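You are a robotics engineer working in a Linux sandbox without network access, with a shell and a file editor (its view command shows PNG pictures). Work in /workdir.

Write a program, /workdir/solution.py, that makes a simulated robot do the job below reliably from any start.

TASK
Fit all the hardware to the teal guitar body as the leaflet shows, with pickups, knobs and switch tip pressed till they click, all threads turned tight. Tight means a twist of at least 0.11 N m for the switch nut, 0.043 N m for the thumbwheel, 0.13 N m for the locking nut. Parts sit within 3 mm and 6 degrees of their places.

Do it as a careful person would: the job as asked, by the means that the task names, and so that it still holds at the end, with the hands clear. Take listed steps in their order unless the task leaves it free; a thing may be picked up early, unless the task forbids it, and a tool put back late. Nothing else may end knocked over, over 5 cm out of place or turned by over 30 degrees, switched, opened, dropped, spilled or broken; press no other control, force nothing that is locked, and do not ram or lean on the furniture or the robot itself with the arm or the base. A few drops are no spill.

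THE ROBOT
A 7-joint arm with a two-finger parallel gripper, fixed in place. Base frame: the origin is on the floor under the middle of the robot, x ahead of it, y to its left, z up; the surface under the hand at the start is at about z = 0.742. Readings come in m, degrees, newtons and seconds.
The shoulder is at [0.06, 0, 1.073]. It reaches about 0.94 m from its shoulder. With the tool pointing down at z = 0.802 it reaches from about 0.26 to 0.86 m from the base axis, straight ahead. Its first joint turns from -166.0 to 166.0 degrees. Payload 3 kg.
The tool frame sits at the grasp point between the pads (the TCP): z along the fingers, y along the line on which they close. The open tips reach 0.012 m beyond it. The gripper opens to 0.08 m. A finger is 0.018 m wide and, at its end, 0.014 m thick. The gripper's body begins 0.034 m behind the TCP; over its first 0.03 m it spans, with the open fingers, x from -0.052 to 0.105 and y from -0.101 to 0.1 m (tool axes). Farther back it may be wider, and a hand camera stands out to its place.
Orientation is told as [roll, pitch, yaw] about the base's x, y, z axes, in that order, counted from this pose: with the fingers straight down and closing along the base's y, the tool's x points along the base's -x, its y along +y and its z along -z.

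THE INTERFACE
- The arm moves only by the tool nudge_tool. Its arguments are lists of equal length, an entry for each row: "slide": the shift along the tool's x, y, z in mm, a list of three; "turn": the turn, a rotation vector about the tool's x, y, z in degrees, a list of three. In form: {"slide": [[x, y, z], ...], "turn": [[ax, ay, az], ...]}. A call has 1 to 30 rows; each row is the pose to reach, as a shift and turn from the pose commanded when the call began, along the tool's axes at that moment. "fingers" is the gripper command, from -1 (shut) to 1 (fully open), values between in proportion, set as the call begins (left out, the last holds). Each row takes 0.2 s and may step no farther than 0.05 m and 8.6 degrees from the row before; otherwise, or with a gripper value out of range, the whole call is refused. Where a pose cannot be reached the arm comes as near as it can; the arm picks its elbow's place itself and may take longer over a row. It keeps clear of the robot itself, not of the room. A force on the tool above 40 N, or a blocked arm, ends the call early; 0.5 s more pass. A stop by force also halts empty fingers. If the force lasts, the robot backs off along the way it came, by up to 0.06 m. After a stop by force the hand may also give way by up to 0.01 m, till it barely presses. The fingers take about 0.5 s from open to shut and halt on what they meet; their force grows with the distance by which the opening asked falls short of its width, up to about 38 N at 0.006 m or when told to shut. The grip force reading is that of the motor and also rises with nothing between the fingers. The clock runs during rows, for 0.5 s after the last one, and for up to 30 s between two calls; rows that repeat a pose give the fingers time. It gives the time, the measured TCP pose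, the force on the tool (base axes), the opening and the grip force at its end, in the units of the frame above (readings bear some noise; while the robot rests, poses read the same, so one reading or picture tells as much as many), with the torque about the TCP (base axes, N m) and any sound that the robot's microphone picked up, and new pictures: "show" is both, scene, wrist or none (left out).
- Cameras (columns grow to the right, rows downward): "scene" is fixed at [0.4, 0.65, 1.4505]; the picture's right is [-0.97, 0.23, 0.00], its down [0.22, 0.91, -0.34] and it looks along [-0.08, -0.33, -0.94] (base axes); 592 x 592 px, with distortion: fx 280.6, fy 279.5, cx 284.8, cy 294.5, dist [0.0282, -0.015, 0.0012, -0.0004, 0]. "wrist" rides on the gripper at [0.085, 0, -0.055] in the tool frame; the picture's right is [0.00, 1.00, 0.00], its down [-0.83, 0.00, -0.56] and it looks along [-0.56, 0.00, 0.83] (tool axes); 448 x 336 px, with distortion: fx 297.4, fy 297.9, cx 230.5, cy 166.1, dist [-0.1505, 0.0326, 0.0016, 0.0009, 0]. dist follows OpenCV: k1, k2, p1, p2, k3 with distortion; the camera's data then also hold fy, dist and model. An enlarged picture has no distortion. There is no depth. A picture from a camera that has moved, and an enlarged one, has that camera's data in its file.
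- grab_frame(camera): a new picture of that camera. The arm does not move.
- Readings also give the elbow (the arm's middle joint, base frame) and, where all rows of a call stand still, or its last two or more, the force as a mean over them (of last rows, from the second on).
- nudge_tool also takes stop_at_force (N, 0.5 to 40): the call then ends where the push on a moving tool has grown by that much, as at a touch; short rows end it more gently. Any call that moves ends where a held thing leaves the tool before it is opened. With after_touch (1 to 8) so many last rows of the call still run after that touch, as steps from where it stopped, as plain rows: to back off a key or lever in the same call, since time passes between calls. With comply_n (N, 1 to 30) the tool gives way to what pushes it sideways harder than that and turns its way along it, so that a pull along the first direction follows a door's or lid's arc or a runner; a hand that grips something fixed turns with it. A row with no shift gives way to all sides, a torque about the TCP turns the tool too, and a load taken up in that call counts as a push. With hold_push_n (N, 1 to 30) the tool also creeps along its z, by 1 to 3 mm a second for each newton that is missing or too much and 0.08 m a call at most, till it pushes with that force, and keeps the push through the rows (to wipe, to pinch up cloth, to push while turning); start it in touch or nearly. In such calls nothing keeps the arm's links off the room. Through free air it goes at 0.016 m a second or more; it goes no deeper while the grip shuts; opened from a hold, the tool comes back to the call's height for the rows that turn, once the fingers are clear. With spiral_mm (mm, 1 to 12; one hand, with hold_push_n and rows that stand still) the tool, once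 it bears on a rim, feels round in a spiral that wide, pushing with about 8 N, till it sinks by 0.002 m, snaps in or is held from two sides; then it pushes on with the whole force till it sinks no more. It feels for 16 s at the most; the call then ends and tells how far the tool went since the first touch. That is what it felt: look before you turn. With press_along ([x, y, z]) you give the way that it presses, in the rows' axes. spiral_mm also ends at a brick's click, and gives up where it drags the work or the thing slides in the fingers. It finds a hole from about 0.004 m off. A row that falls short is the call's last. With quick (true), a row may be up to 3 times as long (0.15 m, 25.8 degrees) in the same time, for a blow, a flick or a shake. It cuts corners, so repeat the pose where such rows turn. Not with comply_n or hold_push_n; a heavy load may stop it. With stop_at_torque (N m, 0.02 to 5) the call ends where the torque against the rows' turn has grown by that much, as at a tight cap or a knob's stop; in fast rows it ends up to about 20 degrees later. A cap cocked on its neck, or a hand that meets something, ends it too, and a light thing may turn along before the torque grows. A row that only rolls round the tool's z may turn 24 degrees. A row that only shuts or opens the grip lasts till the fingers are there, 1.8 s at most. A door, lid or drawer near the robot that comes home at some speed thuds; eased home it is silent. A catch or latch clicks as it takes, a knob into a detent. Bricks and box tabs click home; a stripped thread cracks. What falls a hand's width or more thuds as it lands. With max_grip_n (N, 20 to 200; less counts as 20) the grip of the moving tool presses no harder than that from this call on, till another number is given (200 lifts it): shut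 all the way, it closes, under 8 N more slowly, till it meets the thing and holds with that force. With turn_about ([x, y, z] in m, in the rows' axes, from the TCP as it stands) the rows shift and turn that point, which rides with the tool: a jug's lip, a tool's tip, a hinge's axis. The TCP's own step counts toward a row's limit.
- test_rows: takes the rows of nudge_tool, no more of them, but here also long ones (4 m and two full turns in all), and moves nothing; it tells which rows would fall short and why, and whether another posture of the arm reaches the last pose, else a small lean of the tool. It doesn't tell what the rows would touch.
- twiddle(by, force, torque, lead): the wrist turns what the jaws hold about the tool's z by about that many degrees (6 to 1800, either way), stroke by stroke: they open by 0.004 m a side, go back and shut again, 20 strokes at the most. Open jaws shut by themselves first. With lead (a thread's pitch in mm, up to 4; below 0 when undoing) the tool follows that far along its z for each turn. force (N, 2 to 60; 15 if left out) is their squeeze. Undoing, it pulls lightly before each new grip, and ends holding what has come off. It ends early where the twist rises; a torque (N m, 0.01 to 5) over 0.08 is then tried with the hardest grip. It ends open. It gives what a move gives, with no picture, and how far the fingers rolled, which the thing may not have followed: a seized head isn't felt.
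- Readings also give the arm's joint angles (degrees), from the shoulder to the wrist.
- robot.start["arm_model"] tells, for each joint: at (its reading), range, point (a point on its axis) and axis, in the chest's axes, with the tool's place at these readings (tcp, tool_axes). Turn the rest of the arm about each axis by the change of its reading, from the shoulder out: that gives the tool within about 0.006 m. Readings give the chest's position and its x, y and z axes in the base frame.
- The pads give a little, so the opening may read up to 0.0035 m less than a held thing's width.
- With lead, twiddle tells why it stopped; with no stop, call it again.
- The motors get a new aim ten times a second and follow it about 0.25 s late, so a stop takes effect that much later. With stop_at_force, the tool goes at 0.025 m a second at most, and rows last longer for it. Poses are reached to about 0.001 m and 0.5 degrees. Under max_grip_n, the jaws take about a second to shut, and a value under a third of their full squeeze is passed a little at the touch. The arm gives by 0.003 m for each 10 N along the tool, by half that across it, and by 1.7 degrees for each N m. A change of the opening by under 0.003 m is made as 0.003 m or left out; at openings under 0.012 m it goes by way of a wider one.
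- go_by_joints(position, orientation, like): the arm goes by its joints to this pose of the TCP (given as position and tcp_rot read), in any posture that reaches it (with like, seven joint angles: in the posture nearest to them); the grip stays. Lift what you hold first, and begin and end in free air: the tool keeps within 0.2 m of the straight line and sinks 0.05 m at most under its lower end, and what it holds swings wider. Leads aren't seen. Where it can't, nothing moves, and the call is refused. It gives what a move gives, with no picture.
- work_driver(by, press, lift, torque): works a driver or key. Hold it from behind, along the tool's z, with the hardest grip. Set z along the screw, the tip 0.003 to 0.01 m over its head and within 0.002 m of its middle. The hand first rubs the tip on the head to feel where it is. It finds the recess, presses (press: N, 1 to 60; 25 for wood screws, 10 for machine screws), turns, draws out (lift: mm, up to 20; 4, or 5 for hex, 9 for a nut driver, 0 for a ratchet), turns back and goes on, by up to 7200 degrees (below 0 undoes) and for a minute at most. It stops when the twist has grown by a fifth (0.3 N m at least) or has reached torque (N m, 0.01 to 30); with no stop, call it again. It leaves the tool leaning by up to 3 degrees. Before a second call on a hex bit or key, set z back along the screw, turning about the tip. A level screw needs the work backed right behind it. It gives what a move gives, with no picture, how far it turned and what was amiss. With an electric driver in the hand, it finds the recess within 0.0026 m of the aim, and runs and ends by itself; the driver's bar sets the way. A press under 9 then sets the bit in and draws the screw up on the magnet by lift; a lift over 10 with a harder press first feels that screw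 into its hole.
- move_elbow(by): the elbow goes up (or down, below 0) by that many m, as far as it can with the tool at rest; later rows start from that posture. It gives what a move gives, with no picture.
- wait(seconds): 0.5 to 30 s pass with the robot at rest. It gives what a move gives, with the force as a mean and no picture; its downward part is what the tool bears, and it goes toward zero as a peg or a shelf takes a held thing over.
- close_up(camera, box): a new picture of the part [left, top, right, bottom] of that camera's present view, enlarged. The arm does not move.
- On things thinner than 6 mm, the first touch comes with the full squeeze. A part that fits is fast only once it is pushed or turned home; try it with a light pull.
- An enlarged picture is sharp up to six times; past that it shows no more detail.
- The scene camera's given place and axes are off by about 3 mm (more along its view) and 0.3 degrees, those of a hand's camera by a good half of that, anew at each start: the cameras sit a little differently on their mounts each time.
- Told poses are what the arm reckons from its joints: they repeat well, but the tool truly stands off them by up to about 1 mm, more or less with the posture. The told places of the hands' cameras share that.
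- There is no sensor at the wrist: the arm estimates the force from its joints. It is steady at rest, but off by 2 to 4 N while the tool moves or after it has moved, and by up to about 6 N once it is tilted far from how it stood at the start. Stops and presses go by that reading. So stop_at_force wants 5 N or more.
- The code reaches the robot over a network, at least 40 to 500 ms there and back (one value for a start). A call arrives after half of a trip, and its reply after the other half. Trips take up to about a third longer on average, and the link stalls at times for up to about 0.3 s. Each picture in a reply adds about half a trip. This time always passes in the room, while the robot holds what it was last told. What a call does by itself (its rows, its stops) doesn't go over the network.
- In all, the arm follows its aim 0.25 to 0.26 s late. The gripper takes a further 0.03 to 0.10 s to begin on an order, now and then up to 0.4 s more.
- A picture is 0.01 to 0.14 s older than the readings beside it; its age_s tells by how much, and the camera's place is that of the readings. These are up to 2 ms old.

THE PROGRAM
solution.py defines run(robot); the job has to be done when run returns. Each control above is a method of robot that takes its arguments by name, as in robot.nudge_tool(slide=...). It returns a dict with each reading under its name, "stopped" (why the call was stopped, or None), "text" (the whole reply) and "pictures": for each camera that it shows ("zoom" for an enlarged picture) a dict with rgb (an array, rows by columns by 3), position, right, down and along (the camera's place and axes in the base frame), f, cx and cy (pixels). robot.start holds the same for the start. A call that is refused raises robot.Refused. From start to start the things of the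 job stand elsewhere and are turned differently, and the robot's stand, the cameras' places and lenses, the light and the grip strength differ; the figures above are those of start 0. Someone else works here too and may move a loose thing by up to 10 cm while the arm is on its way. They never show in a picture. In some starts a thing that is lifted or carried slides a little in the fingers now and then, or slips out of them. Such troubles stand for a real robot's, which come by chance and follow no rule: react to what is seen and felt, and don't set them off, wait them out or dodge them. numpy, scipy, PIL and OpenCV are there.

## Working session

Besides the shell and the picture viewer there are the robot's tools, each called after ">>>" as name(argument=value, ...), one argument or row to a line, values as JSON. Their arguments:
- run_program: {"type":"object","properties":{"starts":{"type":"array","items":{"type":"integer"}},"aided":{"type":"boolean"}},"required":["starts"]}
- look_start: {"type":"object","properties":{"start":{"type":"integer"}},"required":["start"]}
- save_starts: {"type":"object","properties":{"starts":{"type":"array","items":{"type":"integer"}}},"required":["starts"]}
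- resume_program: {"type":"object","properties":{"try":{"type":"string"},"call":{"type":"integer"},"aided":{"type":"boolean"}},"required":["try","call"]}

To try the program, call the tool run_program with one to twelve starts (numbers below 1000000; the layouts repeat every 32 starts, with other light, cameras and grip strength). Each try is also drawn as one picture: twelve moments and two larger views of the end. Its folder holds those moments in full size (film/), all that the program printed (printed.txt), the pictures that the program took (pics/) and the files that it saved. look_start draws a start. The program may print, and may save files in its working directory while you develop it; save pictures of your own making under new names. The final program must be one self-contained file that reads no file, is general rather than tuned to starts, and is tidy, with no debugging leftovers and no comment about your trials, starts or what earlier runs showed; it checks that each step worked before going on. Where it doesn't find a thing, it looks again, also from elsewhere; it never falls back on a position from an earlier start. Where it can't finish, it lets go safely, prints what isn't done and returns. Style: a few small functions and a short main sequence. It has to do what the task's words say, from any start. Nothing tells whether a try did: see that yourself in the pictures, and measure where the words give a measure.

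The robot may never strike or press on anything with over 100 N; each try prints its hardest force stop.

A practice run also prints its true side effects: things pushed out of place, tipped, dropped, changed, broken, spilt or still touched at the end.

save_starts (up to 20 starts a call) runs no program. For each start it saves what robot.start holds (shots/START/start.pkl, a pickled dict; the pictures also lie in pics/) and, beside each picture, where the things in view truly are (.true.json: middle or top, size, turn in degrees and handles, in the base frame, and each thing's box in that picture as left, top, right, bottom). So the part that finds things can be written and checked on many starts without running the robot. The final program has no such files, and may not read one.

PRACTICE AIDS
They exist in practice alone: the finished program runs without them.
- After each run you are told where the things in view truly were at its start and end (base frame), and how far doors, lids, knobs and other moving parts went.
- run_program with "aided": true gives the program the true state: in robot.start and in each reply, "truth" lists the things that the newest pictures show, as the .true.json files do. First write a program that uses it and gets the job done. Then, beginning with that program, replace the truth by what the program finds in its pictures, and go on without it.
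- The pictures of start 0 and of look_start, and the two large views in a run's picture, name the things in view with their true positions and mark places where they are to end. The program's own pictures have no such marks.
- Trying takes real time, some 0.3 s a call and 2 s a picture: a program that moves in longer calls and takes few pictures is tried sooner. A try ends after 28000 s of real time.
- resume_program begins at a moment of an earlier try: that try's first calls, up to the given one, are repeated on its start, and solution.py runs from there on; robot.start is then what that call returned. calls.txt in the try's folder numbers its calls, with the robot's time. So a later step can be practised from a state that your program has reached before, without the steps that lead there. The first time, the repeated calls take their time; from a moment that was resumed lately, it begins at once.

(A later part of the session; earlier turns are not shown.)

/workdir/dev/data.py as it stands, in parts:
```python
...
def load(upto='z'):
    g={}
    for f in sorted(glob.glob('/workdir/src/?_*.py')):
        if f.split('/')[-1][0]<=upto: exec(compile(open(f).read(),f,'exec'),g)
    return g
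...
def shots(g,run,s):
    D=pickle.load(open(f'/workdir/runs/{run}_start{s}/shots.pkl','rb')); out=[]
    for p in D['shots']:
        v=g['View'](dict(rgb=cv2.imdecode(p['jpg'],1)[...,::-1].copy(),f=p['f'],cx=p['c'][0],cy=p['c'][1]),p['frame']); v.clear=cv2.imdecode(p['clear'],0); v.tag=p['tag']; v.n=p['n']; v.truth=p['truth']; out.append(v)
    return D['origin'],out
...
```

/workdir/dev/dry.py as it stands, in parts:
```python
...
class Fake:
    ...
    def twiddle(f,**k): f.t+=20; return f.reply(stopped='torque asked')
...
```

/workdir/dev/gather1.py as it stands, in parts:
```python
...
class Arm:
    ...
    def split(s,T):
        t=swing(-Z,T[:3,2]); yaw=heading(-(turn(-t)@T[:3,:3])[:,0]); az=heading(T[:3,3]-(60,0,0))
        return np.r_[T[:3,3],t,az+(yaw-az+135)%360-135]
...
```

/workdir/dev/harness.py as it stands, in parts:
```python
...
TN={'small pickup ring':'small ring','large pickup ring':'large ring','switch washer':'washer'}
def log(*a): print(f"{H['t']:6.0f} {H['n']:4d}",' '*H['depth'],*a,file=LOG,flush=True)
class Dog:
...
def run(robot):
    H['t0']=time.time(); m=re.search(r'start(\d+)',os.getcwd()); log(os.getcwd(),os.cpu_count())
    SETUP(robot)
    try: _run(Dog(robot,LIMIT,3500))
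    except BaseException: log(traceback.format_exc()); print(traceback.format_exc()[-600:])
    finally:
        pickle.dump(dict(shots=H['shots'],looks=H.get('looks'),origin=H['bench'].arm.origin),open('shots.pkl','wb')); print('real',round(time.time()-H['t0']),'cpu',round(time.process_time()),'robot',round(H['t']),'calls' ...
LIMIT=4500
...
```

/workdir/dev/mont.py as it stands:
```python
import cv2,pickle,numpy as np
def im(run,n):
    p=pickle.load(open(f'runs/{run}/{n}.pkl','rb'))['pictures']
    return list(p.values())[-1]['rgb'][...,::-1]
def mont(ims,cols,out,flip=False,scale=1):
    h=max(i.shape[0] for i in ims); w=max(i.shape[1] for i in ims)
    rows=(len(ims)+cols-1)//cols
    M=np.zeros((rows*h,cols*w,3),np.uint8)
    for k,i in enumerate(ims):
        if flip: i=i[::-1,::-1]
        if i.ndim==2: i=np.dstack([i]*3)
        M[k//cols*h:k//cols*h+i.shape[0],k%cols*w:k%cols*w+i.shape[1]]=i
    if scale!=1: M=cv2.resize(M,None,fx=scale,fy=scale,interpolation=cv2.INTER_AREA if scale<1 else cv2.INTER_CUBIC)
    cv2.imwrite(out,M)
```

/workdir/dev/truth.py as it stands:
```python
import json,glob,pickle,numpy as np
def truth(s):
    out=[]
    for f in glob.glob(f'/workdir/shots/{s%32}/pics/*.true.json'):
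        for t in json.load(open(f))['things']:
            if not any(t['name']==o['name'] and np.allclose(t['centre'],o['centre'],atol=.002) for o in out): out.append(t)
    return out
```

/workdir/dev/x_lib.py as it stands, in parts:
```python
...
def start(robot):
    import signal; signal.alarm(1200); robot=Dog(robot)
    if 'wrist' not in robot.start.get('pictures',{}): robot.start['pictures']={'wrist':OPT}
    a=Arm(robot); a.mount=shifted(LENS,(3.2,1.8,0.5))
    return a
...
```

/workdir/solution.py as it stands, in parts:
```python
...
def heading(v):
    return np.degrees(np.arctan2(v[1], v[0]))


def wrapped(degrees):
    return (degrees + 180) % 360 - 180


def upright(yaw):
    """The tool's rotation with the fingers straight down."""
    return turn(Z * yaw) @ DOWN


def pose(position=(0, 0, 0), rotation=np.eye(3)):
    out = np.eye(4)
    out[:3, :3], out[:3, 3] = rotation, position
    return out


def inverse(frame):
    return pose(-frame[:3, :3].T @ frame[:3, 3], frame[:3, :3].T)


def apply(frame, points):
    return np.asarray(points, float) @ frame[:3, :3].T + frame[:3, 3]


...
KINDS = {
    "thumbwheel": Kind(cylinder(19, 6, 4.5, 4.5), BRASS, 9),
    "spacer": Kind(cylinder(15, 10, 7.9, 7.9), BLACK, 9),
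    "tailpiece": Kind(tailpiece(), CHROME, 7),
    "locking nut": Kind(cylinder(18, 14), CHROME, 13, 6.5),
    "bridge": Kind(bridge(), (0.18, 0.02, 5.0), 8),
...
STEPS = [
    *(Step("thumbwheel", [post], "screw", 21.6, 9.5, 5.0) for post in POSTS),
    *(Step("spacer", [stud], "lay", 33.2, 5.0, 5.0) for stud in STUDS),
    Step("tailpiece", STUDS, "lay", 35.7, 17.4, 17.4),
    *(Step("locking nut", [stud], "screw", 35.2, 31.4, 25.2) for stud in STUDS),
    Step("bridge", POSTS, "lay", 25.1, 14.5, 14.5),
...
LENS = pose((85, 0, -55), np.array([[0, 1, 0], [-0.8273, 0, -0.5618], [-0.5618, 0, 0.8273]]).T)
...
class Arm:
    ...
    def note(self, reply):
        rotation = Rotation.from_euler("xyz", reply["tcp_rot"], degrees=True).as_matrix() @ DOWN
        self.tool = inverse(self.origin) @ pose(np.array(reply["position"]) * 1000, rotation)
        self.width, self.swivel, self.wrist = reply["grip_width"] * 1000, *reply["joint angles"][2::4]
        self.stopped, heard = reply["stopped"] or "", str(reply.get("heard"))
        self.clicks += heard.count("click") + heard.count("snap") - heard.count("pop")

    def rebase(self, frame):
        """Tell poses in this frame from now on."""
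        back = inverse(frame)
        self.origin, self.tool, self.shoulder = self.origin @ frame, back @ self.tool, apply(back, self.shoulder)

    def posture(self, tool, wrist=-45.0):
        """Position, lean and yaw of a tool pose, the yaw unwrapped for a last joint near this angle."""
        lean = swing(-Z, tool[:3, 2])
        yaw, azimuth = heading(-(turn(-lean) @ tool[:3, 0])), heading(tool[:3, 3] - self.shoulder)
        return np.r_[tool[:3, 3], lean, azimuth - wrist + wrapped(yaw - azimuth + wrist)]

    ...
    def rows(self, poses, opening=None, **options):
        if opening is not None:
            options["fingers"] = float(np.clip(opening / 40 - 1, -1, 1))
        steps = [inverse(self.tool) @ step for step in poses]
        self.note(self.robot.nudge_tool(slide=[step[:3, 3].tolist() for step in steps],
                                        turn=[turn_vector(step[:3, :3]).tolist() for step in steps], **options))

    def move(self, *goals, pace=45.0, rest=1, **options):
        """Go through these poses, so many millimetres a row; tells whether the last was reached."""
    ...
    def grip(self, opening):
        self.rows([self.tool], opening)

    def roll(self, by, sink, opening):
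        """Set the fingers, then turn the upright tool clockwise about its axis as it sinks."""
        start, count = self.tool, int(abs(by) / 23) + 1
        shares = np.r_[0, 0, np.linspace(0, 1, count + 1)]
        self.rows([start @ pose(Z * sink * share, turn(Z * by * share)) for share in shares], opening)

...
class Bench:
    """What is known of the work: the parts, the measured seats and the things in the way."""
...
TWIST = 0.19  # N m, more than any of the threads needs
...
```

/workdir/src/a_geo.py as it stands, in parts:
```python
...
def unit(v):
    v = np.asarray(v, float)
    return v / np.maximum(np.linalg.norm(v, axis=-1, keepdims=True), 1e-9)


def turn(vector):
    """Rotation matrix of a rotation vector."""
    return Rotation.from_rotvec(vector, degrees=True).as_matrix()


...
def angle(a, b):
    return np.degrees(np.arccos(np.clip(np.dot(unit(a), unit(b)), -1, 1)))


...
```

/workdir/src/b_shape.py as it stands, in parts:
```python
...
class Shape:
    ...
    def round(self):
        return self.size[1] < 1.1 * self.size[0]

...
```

```bash
cd /workdir; grep -A40 "==== locking nut (115, -41" runs/016_start1/log.txt | cut -c1-200 | head -40; grep -h twiddle runs/016_start2/log.txt | cut -c1-200; for s in 0 32 64 96; do grep -h "spun\|^thumbwheel\|^switch nut" runs/014_start$s/printed.txt | cut -c1-200; done
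```

```text
   844  451  assemble ==== locking nut (115, -41, 0)
   858  456   inspect -> locking nut True score 0.39 [0.56, 0.27, 0.39, 0.39, 0.0, 0.0] [299.9 256.7 -34.7] tilt 1 yaw -8 [locking nut err [-0.4 -0.1  0.9] tilt 0 yaw -177]
   858  456   plan_grasp -> lean 26 yaw 112 open 27 [-3.   0.  10.2] axis [ 8.5 24.1  0. ] depths [ 0.8  4.  36.9] reach -54
   873  459   stop nudge_tool stopped in row 5: the force on the tool changed by as much as was aske F [2.3 0.  0.4] at [303.9 251.1 -23.5]
   875  460   pick -> False w 26.6 empty
   894  467   inspect -> locking nut True score 0.37 [0.56, 0.44, 0.39, 0.38, 0.0, 0.0] [300.1 256.5 -34.9] tilt 0 yaw -8 [locking nut err [-0.1 -0.3  0.6] tilt 0 yaw -177]
   894  467   plan_grasp -> lean 26 yaw 111 open 27 [-3.  -0.  10.2] axis [ 8.5 24.1  0. ] depths [ 1.   1.  40.9] reach -54
   910  470   stop nudge_tool stopped in row 6: the force on the tool changed by as much as was aske F [2.  0.1 2.9] at [305.2 250.2 -23.6]
   912  471   pick -> False w 26.6 empty
   929  477   inspect -> locking nut True score 0.39 [0.56, 0.56, 0.4, 0.4, 0.0, 0.0] [300.  256.5 -35. ] tilt 0 yaw -5 [locking nut err [-0.2 -0.3  0.6] tilt 0 yaw -177]
   929  477   plan_grasp -> lean 18 yaw 85 open 28 [ 0.   0.  14.2] axis [18. -0.  0.] depths [ 0.  17.9 95. ] reach -0
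   950  483   pick -> True w 17.0 part at [300.5 256.3  -0.1] tilt 18 yaw -5
   954  485   measure_load -> [-0.2  0.  14.2] axis [0.  0.1 0. ] was [-0.2  0.  14.2] w 17.0 [0.18, 0.17, 0.18, 0.19, 0.13] [locking nut err [-0.2 -0.2  1.7] tilt 11 yaw -171]
   957  488   stop nudge_tool stopped in row 2: the force on the tool changed by as much as was aske F [ 1.1 -0.8  2.2] at [115.3 -42.1  52.5]
   958  490   measure_load -> [-0.2  0.  14.2] axis [0.  0.1 0. ] was [-0.2  0.  14.2] w 17.0 [0.18, 0.16, 0.14, 0.17, 0.16] [locking nut err [-0.7  0.1  1.4] tilt 11 yaw -170]
   962  493   stop nudge_tool stopped in row 3: the force on the tool changed by as much as was aske F [ 0.5 -0.7  1.7] at [116.  -41.4  52.5]
   963  495   measure_load -> [-0.2  0.  14.2] axis [0.  0.1 0. ] was [-0.2  0.  14.2] w 16.8 [0.17, 0.18, 0.15, 0.17, 0.18] [locking nut err [-0.9 -0.2  1.1] tilt 11 yaw -168]
   967  498   stop nudge_tool stopped in row 3: the force on the tool changed by as much as was aske F [ 0.1 -0.8  1.3] at [114.9 -40.3  52. ]
   968  500   measure_load -> [-0.2  0.  14.2] axis [0.  0.1 0. ] was [-0.2  0.  14.2] w 16.8 [0.18, 0.18, 0.18, 0.16, 0.16] [locking nut err [-0.9  0.3  1.2] tilt 12 yaw -168]
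   972  503   stop nudge_tool stopped in row 3: the force on the tool changed by as much as was aske F [ 1.6 -0.3  2. ] at [115.  -42.8  52.5]
   973  505   measure_load -> [-0.2  0.  14.2] axis [0.  0.1 0. ] was [-0.2  0.  14.2] w 16.8 [0.19, 0.19, 0.17, 0.2, 0.17] [locking nut err [-0.7 -0.4  1.4] tilt 12 yaw -168]
   977  508   stop nudge_tool stopped in row 3: the force on the tool changed by as much as was aske F [-0.2 -1.3  0.3] at [115.5 -40.2  52.2]
   978  510   measure_load -> [-0.2  0.  14.2] axis [0.  0.1 0. ] was [-0.2  0.  14.2] w 16.8 [0.18, 0.19, 0.17, 0.19, 0.16] [locking nut err [-1.   0.5  1. ] tilt 12 yaw -168]
   982  513   stop nudge_tool stopped in row 4: the force on the tool changed by as much as was aske F [ 0.9 -4.  -0.1] at [114.1 -42.6  49.2]
   983  515   measure_load -> [-0.2 -0.2 15.8] axis [5.4 0.9 0. ] was [-0.2  0.  14.2] w 16.8 [0.35, 0.18, 0.24, 0.17, 0.25] [locking nut err [-0.5  0.2 -0.3] tilt 6 yaw -168]
   987  518   stop nudge_tool stopped in row 3: the force on the tool changed by as much as was aske F [0.  1.3 1. ] at [117.2 -43.4  52.2]
   988  520   measure_load -> [ 0.1 -0.4 15.6] axis [5.9 1.  0. ] was [-0.2 -0.2 15.8] w 16.8 [0.37, 0.24, 0.25, 0.17, 0.26] [locking nut err [-0.1  0.   0.4] tilt 1 yaw -169]
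   992  523   stop nudge_tool stopped in row 3: the force on the tool changed by as much as was aske F [ 1.9 -0.9  1.1] at [116.3 -40.   52.1]
   993  524   lower -> False w 16.8 part at [114.6 -39.9  46.8] tilt 0 yaw -1 place [115.1 -41.8   1.2]
   993  524   set_down 
   996  526    measure_load -> [ 0.5 -0.5 15.3] axis [5.9 1.6 0. ] was [ 0.1 -0.4 15.6] w 16.8 [0.44, 0.28, 0.32, 0.23, 0.43] [locking nut err [ 0.9 -0.3  0.9] tilt 7 yaw -78]
  1002  528    stop nudge_tool stopped in row 5: the force on the tool changed by as much as was aske F [ 0.1 -2.1  1.3] at [  71.7 -100.8   25.1]
  1015  536   inspect -> locking nut True score 0.33 [0.53, 0.34, 0.34, 0.09, 0.0, 0.0] [ 70.9 -99.4   8.7] tilt 1 yaw -6 [locking nut err [-0.1 -0.2  0.2] tilt 0 yaw -172]
  1015  536   plan_grasp -> lean 1 yaw 91 open 25 [ 0.  0. 13.] axis [0. 0. 0.] depths [0. 0. 0.] reach -420
  1024  541   pick -> True w 17.0 part at [ 71.2 -99.7  44. ] tilt 1 yaw -6
  1026  543   measure_load -> [ 0.7 -0.  12.2] axis [-0.4  0.7  0. ] was [-0.1  0.  12.9] w 17.0 [0.39, 0.18, 0.26, 0.24, 0.2] [locking nut err [ 0.3 -1.   0.3] tilt 1 yaw -173]
  1029  546   stop nudge_tool stopped in row 3: the force on the tool changed by as much as was aske F [ 0.4 -2.2  0.8] at [115.2 -40.6  48.9]
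  1030  548   measure_load -> [ 0.9 -0.  12.2] axis [-0.3  1.7  0. ] was [ 0.7 -0.  12.2] w 17.0 [0.39, 0.23, 0.39, 0.22, 0.3] [locking nut err [ 0.7 -0.8  0.9] tilt 1 yaw -173]
  1034  551   stop nudge_tool stopped in row 3: the force on the tool changed by as much as was aske F [ 0.3 -3.4  2.4] at [116.3 -41.4  49.1]
  1035  553   measure_load -> [ 0.9 -0.  12.2] axis [-0.1  3.3  0. ] was [ 0.9 -0.  12.2] w 17.0 [0.37, 0.24, 0.37, 0.2, 0.37] [locking nut err [-0.  -0.7  0.4] tilt 2 yaw -173]
   252  131    twiddle time_s: 252.1 | position: [0.5014, 0.35, 0.7985] | tcp_rot: [0.4, 0.2, 73.4] | ft_force: [0.3, -2.6, -1.0] | mean force: [0.12, -2.59, -0.92] | wrist_torque: [0.35, -0.04, 0.05]
   434  180    twiddle time_s: 434.3 | position: [0.4486, 0.2984, 0.7983] | tcp_rot: [-0.4, -0.6, -48.9] | ft_force: [0.2, -0.2, 1.0] | mean force: [0.2, -0.3, 0.78] | wrist_torque: [0.11, 0.01, 0.08]
spun 1466.5970329151064 46.1 [(46.0, 0.79)]
thumbwheel 0.05 411.0 11   [(-4.0, 0.79)] 163.6
thumbwheel 0.12 293.0 4 the twist at the wrist rose to the torque asked for  [(61.0, 0.789)] 191.1
thumbwheel 0.2 301.0 5 the twist at the wrist rose to the torque asked for  [(61.0, 0.789)] 236.5
thumbwheel 0.3 175.0 4 the twist at the wrist rose to the torque asked for  [(61.0, 0.789)] 264.6
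thumbwheel 0.5 720.0 8   [(61.0, 0.789)] 330.7
thumbwheel 0.9 720.0 6   [(61.0, 0.789)] 380.5
spun 900.8002618043054 27.0 [(-155.0, 0.793)]
switch nut 0.05 588.0 10   [(-25.0, 0.791)] 180.4
switch nut 0.12 672.0 6 the twist at the wrist rose to the torque asked for  [(24.0, 0.789)] 228.4
switch nut 0.2 49.0 2 the twist at the wrist rose to the torque asked for  [(16.0, 0.789)] 243.9
switch nut 0.3 363.0 5 the twist at the wrist rose to the torque asked for  [(16.0, 0.789)] 285.0
switch nut 0.5 558.0 7 it turns too hard, or the strokes slip, at about 0.42 N m  [(16.0, 0.789)] 342.9
switch nut 0.9 720.0 5   [(16.0, 0.789)] 390.8
```

```bash
cd /workdir/dev; cat > resume_lib.py <<'E'

# ---- resume harness: RUN (folder) and experiment(bench) are defined by the experiment file
def restore(robot,folder):
    import types
    s=int(folder.split('start')[-1]); D=pickle.load(open(f'/workdir/runs/{folder}/shots.pkl','rb'))
    st=dict(D.get('start') or pickle.load(open(f'/workdir/shots/{s}/start.pkl','rb')))
    dog=Dog(robot,LIMIT,1500); dog.start=st; b=Bench(dog); H['bench']=b; H['t0']=time.time(); b.arm.rebase(D['origin']); b.arm.note(robot.start); b.arm.clicks=0
    txt=open(f'/workdir/runs/{folder}/log.txt').read()
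    b.arm.mount=pose(np.array(re.search(r'calibrate -> \[(.*?)\]',txt)[1].split(),float))@LENS
    b.cast=np.array(re.search(r'cast \[(.*?)\]',txt)[1].split(),float)/100
    return b
def seen(b,name,at):
    b.arm.robot.grab_frame(camera='wrist'); T=H['truth']; T=T['things'] if isinstance(T,dict) else T; o=b.arm.origin
    c=[(np.linalg.norm(p-at),p,t) for t in T if 'centre' in t and TN.get(t['name'],t['name'])==name for p in [apply(inverse(o),np.array(t['centre'])*1000)]]
    if not c: return 'unseen'
    _,p,t=min(c,key=lambda c:c[0]); return f"{p} tilt {t.get('tilt')} yaw {wrapped(t['yaw']-heading(o[:3,0])):.0f}"
def run(robot):
    b=restore(robot,FOLDER)
    try: experiment(b)
    except BaseException: print(traceback.format_exc()[-900:])
    finally: pickle.dump(dict(shots=H['shots'],looks=H.get('looks'),origin=b.arm.origin),open('shots.pkl','wb'))
E
cat > rb.py <<'E'
# rb.py experiment.py : solution.py = src + harness + resume lib + experiment
import sys,glob
src=''.join(open(f).read() for f in sorted(glob.glob('/workdir/src/?_*.py')))+open('/workdir/dev/harness.py').read()+open('/workdir/dev/resume_lib.py').read()+open(sys.argv[1]).read()
open('/workdir/solution.py','w').write(src); compile(src,'s','exec')
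E
sed -i "s/looks=H.get('looks'),origin=H\['bench'\].arm.origin)/looks=H.get('looks'),origin=H['bench'].arm.origin,start=robot.start)/" harness.py
cat > e1.py <<'E'
FOLDER='017_start7'
def experiment(b):
    a=b.arm; place=pose((115.4,-41.5,-.1)); step=STEPS[6]; kind=KINDS[step.name]; pitch=6.2/6; width=18; height=step.touch
    def tq(): return H['last']['wrist_torque'][2]
    def centre(height,yaw): a.move(pose(place[:3,3]+Z*(height+kind.lift),upright(yaw)),pace=8,opening=width+9)
    a.grip(25); centre(height,90); print('start',seen(b,step.name,place[:3,3]))
    for k in range(9):
        a.roll(-185-a.wrist,0,width+9); t0=tq()
        a.rows([pose(place[:3,3]+Z*(height+kind.lift),upright(a.posture(a.tool)[6]))]); t1=tq()
        a.roll(285,pitch*285/360,width-4); t2=tq(); F=H['last']['ft_force']; g=H['last']['gripper_force']; height=max(height-pitch*285/360,step.home)
        a.grip(width+9); print(k,t0,t1,t2,tq(),F,g,seen(b,step.name,place[:3,3]))
    a.roll(-45-a.wrist,0,width+9)
    for by,force in ((120,15),(120,35)):
        centre(step.home+.7,135); a.note(a.robot.twiddle(by=by,force=force,torque=TWIST,lead=pitch)); r=H['last']; print('tw',force,r['stopped'],r['fingers rolled'],r['strokes'],r['time_s'],seen(b,step.name,place[:3,3]))
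    for by in (20,20,-60,30,30,30):
        centre(step.home+.7,135); t1=tq(); a.roll(by,0,0); t2=tq(); g=H['last']['gripper_force']; a.note(a.robot.wait(seconds=1)); t3=tq(); a.grip(width+9); print('hard',by,t1,t2,t3,tq(),g,seen(b,step.name,place[:3,3]))
    for force in (15,35):
        centre(step.home+.7,135); a.roll(-60,0,0); a.grip(width+9); print('back',seen(b,step.name,place[:3,3])); t=H['t']
        a.note(a.robot.twiddle(by=240,force=force,torque=TWIST,lead=pitch)); r=H['last']; print('tw',force,r['stopped'],r['fingers rolled'],r['strokes'],r['time_s']-t,seen(b,step.name,place[:3,3]))
E
python3 rb.py e1.py
```

```text
(no output)
```

>>> resume_program(
  try="017_start7",
  call=182,
  aided=true,
)

```text
start 7: the program ran to its end; ended at 558 s after 97 calls; force stops 0; side effects: none; picture: runs/018_start7/film.png
truly, at the start (base frame, m): small pickup ring middle [0.132, 0.592, 0.757], turned 46.0 degrees; large pickup ring middle [0.18, 0.641, 0.757], turned 46.0 degrees; switch washer middle [0.064, 0.588, 0.756], turned -44.0 degrees; bridge middle [0.755, 0.33, 0.754], turned 10.0 degrees; tailpiece middle [0.693, 0.297, 0.762], turned 45.0 degrees; spacer middle [0.484, 0.126, 0.745], turned -159.0 degrees; spacer middle [0.694, 0.182, 0.745], turned -65.0 degrees; neck pickup middle [0.347, 0.813, 0.753], turned -43.0 degrees; bridge pickup middle [0.265, 0.676, 0.761], turned -11.0 degrees; switch nut middle [0.101, 0.552, 0.758], turned -44.0 degrees; switch tip middle [0.367, 0.771, 0.745], turned -34.0 degrees; thumbwheel middle [0.625, 0.297, 0.758], turned -45.0 degrees; locking nut middle [0.654, 0.276, 0.755], turned 116.0 degrees; thumbwheel middle [0.59, 0.262, 0.758], turned -45.0 degrees; locking nut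 middle [0.653, 0.139, 0.749], turned -138.0 degrees; volume knob middle [0.64, 0.214, 0.755], turned -40.0 degrees
truly, at the end (base frame, m): small pickup ring middle [0.132, 0.592, 0.757], turned 46.0 degrees; large pickup ring middle [0.18, 0.641, 0.757], turned 46.0 degrees; switch washer middle [0.064, 0.588, 0.756], turned -44.0 degrees; bridge middle [0.755, 0.33, 0.754], turned 10.0 degrees; tailpiece middle [0.693, 0.297, 0.762], turned 45.0 degrees; spacer middle [0.484, 0.126, 0.745], turned -159.0 degrees; spacer middle [0.694, 0.182, 0.745], turned -65.0 degrees; neck pickup middle [0.347, 0.813, 0.753], turned -43.0 degrees; bridge pickup middle [0.265, 0.676, 0.761], turned -11.0 degrees; switch nut middle [0.101, 0.552, 0.758], turned -44.0 degrees; switch tip middle [0.367, 0.771, 0.745], turned -34.0 degrees; thumbwheel middle [0.625, 0.297, 0.758], turned -45.0 degrees; locking nut middle [0.54, 0.39, 0.809], turned 155.0 degrees; thumbwheel middle [0.59, 0.262, 0.758], turned -45.0 degrees; locking nut middle [0.482, 0.332, 0.809], turned -113.0 degrees; volume knob middle [0.64, 0.214, 0.755], turned -40.0 degrees
start [115.2 -41.9  30.9] tilt 0 yaw -68
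0 -0.06 0.03 -0.04 -0.02 [-0.8, -2.5, -0.5] 17.5 [115.2 -41.9  29.9] tilt 0 yaw 8
1 -0.02 0.15 0.07 0.08 [-1.9, 0.5, 0.0] 17.5 [115.2 -41.9  28.9] tilt 0 yaw 83
2 -0.05 0.04 -0.06 -0.04 [0.8, -2.0, 0.8] 18.0 [115.9 -41.2  28.9] tilt 0 yaw 161
3 -0.05 0.12 0.0 0.07 [-0.3, -2.9, 0.3] 17.9 [115.9 -41.2  27.9] tilt 0 yaw -123
4 -0.02 0.03 -0.09 -0.07 [0.2, -1.1, -1.0] 17.2 [115.9 -41.2  26.9] tilt 0 yaw -48
5 0.12 0.08 -0.02 0.0 [1.7, -2.4, 1.4] 17.7 [115.9 -41.2  25.9] tilt 0 yaw 29
6 0.03 0.1 0.02 0.03 [1.0, -3.6, 1.0] 17.9 [115.9 -41.2  24.9] tilt 0 yaw 107
7 0.07 0.08 -0.03 0.03 [3.9, -0.3, 1.1] 16.8 [115.9 -41.2  24.9] tilt 0 yaw -58
8 0.04 -0.08 -0.02 0.08 [2.5, -3.6, 2.9] 16.9 [115.9 -41.2  24.9] tilt 0 yaw -60
tw 15 None 120.0 2 460.3 [115.9 -41.2  24.9] tilt 0 yaw -60
tw 35 None 120.0 2 474.2 [115.9 -41.2  24.9] tilt 0 yaw -68
hard 20 -0.03 0.11 0.03 -0.06 30.3 [115.2 -41.9  24.9] tilt 0 yaw -68
hard 20 0.04 -0.05 -0.08 -0.04 30.5 [115.2 -41.9  24.9] tilt 0 yaw -68
hard -60 0.0 0.0 -0.04 0.01 30.2 [115.2 -41.9  24.9] tilt 0 yaw -17
hard 30 0.04 0.08 0.03 0.03 29.7 [115.2 -41.9  24.9] tilt 0 yaw -47
hard 30 0.0 0.04 0.02 0.04 30.5 [115.2 -41.9  24.9] tilt 0 yaw -57
hard 30 -0.04 0.02 -0.06 0.01 30.6 [115.2 -41.9  24.9] tilt 0 yaw -68
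back [115.2 -41.9  24.9] tilt 0 yaw -17
tw 15 None 240.0 2 10.600000000000023 [115.2 -41.9  24.9] tilt 0 yaw -58
back [115.2 -41.9  24.9] tilt 0 yaw -4
tw 35 None 240.0 2 10.0 [115.2 -41.9  24.9] tilt 0 yaw -68
```

```bash
cd /workdir/dev; cat > t18.py <<'E'
from data import *
g=load(); globals().update(g)
st=pickle.load(open('/workdir/shots/0/start.pkl','rb')); M=st['arm_model']
print({k:np.round(v,4).tolist() for k,v in M.items()})
def fk(q):
    T=np.eye(4)
    for k in range(7):
        p=np.array(M['point'][k])*1000; T=T@pose(p)@pose(rotation=turn(np.array(M['axis'][k])*(q[k]-M['at'][k])))@pose(-p)
    return T@pose(np.array(M['tcp'])*1000,np.array(M['tool_axes']).T)
S=np.array(M['point'][0])*1000
def wrist(tool):
    fingers=tool[:3,2]; knuckle=tool[:3,3]-207*fingers-S; forearm=unit(knuckle)
    for _ in range(4):
        offset=unit(forearm-fingers*(forearm@fingers))
        centre=knuckle-88*offset; stretch=np.linalg.norm(centre); side=unit(np.cross(Z,centre))
        bend=np.degrees(np.arccos(np.clip((stretch**2+392.8**2-326.6**2)/(2*stretch*392.8),-1,1)))
        forearm=turn(side*(bend-12.1))@unit(centre)
    j6=angle(forearm,fingers); j5=heading((fingers@np.cross(side,forearm),fingers@side)); j7=heading((-offset@tool[:3,0],offset@tool[:3,1]))
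    return stretch,j5,j6,j7
rng=np.random.default_rng(0)
for _ in range(14):
    q=[rng.uniform(-20,80),rng.uniform(-10,60),0,rng.uniform(50,140),rng.uniform(-100,100),rng.uniform(10,110),rng.uniform(-200,110)]
    print(np.round(q),np.round(wrist(fk(q))))
E
python3 t18.py
```

```text
Traceback (most recent call last):
  File "/workdir/dev/t18.py", line 4, in <module>
    print({k:np.round(v,4).tolist() for k,v in M.items()})
             ~~~~~~~~^^^^^
numpy._core._exceptions._UFuncOutputCastingError: Cannot cast ufunc 'multiply' output from dtype('float64') to dtype('bool') with casting rule 'same_kind'
```

```bash
cd /workdir/dev; sed -i 's/^print({k:np.round.*/print(M)/' t18.py; python3 t18.py
```

```text
{'at': [68.99, -25.37, 0.35, 143.04, 0.14, 62.48, 69.18], 'range': [[-164.0, 164.0], [-99.0, 99.0], [-164.0, 164.0], [6.0, 174.0], [-164.0, 164.0], [-33.0, 179.0], [-209.0, 119.0]], 'point': [[0.06, 0.0, 0.0], [0.06, 0.0, 0.0], [0.0115, -0.1264, 0.2855], [0.0377, -0.0566, 0.3209], [0.1717, 0.2973, 0.2156], [0.1717, 0.2973, 0.2156], [0.2028, 0.3793, 0.1084]], 'axis': [[0.0, 0.0, 1.0], [-0.9335, 0.3585, 0.0], [-0.1536, -0.4, 0.9036], [-0.9355, 0.3534, -0.0026], [0.3141, 0.8281, -0.4644], [-0.9351, 0.3545, -0.0004], [-0.0006, -0.0025, -1.0]], 'slides': [False, False, False, False, False, False, False], 'tcp': [0.2028, 0.379, 0.0084], 'tool_axes': [[-1.0, -0.001, 0.0006], [-0.001, 1.0, -0.0025], [-0.0006, -0.0025, -1.0]]}
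[ 44.   9.   0.  54. -97.  91.  83.] [693. -96.  89.  63.]
[  41.   41.    0.   99.   87.   92. -199.] [ 566.   88.   93. -179.]
[ 66.  -8.   0. 116. -65.  96. -32.] [499. -68. 106. -50.]
[ 10.  20.   0.  53. -75.  77.   1.] [695. -72.  84. -19.]
[ 42.  17.   0. 140.  96.  79.   2.] [378.  92.  77.  21.]
[  49.   17.    0.   62.   44.   63. -104.] [681.  40.  80. -89.]
[  29.   52.    0.  134.  -28.   67. -100.] [ 425.  -24.   88. -110.]
[39. 14.  0. 85. 78. 33. -7.] [610.  56.  42.  20.]
[ -12.   48.    0.  121.  -52.   98. -182.] [479. -54. 111. 161.]
[  14.    1.    0.   91.   59.   33. -184.] [ 599.   43.   48. -162.]
[20.  4.  0. 58. 16. 40.  8.] [692.  13.  63.  15.]
[ -0.  56.   0.  83. -79.  73.  87.] [623. -73.  78.  68.]
[ 24.  57.   0.  95. -15.  72. 108.] [596. -14.  95. 103.]
[ 75.  22.   0. 118.  -1.  63.  44.] [504.  -0.  87.  43.]
```

```bash
cd /workdir/dev; sed -i 's/bend-12.1/bend+12.1/; s/^print(M)//' t18.py; python3 t18.py; sed -i 's/range(4):/range(2):/' t18.py; python3 t18.py | tail -8; cat ../runs/017_start12/log.txt | sed -n '/==== tailpiece/,+14p' | cut -c1-220
```

```text
[ 44.   9.   0.  54. -97.  91.  83.] [700. -97.  91.  83.]
[  41.   41.    0.   99.   87.   92. -199.] [583.  87.  92. 160.]
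[ 66.  -8.   0. 116. -65.  96. -32.] [516. -65.  96. -32.]
[ 10.  20.   0.  53. -75.  77.   1.] [702. -75.  77.   1.]
[ 42.  17.   0. 140.  96.  79.   2.] [402.  96.  79.   1.]
[  49.   17.    0.   62.   44.   63. -104.] [ 686.   44.   63. -104.]
[  29.   52.    0.  134.  -28.   67. -100.] [ 430.  -28.   67. -100.]
[39. 14.  0. 85. 78. 33. -7.] [631.  77.  33. -10.]
[ -12.   48.    0.  121.  -52.   98. -182.] [493. -52.  98. 178.]
[  14.    1.    0.   91.   59.   33. -184.] [614.  59.  33. 174.]
[20.  4.  0. 58. 16. 40.  8.] [693.  16.  40.   8.]
[ -0.  56.   0.  83. -79.  73.  87.] [636. -79.  73.  88.]
[ 24.  57.   0.  95. -15.  72. 108.] [597. -15.  72. 108.]
[ 75.  22.   0. 118.  -1.  63.  44.] [505.  -1.  63.  44.]
[  29.   52.    0.  134.  -28.   67. -100.] [ 430.  -28.   67. -100.]
[39. 14.  0. 85. 78. 33. -7.] [643.  73.  33. -21.]
[ -12.   48.    0.  121.  -52.   98. -182.] [ 499.  -53.   98. -176.]
[  14.    1.    0.   91.   59.   33. -184.] [623.  55.  34. 164.]
[20.  4.  0. 58. 16. 40.  8.] [693.  15.  40.   6.]
[ -0.  56.   0.  83. -79.  73.  87.] [642. -78.  73.  94.]
[ 24.  57.   0.  95. -15.  72. 108.] [597. -15.  72. 109.]
[ 75.  22.   0. 118.  -1.  63.  44.] [505.  -1.  63.  44.]
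    95   91  assemble ==== tailpiece (115, 41, 0)
   109   96   measure_seat -> (115, 41, 0) off [-0.1  0.1 -0.2] yaw -0.0 [0.49]
   114  100   measure_seat -> (115, -41, 0) off [ 0.   0.  -0.3] yaw 0.0 [0.4]
   124  105   inspect -> tailpiece True score 0.49 [0.58, 0.5, 0.5, 0.26, 0.32, 0.0] [296.5 237.4 -36.6] tilt 1 yaw 138 [tailpiece err [-0.1  0.4  0.8] tilt 0 yaw 138]
   124  105   plan_grasp -> lean 13 yaw 23 open 32 [-27.7  12.9   6.3] axis [ 8.9 -8.   0. ] depths [3.5 3.8 5. ] reach -50
   132  108   stop touch at [278.1 214.3 -24.5]
   137  113   pick -> True shut 16.9 w 16.9 part at [299.9 226.6  -8.4] tilt 10 yaw 113
   137  113   set_down 
   140  114    stop stopped in row 8: the force on the tool passed its limit at 40 N (the  at [226.2 122.9  18.1]
   140  114    travel -> MISSED [  98.3 -100.    50.5] at [226.2 122.9  18.1] joints [26.6, 39.5, 11.4, 105.5, -0.6, 32.9, 13.1]
   140  115    measure_load -> [-25.9  -0.1   9.2] axis [ 6.5 -9.5  0. ] was [-27.5   0.   10.3] w 16.9 [0.41, 0.4, 0.21, 0.37, 0.16] [tailpiece err [1.1 0.5 0.9] tilt 10 yaw 156]
   143  116    stop stopped in row 13: the force on the tool passed its limit at 45 N (the at [187.1  62.1  31.1]
   146  117    stop touch at [181.7  51.9  30. ]
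   155  124   inspect -> tailpiece False score 0.16 [0.04, 0.2, 0.19, 0.03, 0.19, 0.17] [  72.  -100.     7.5] tilt 0 yaw -167 [no truth]
   155  124   survey [  72. -100.]
```

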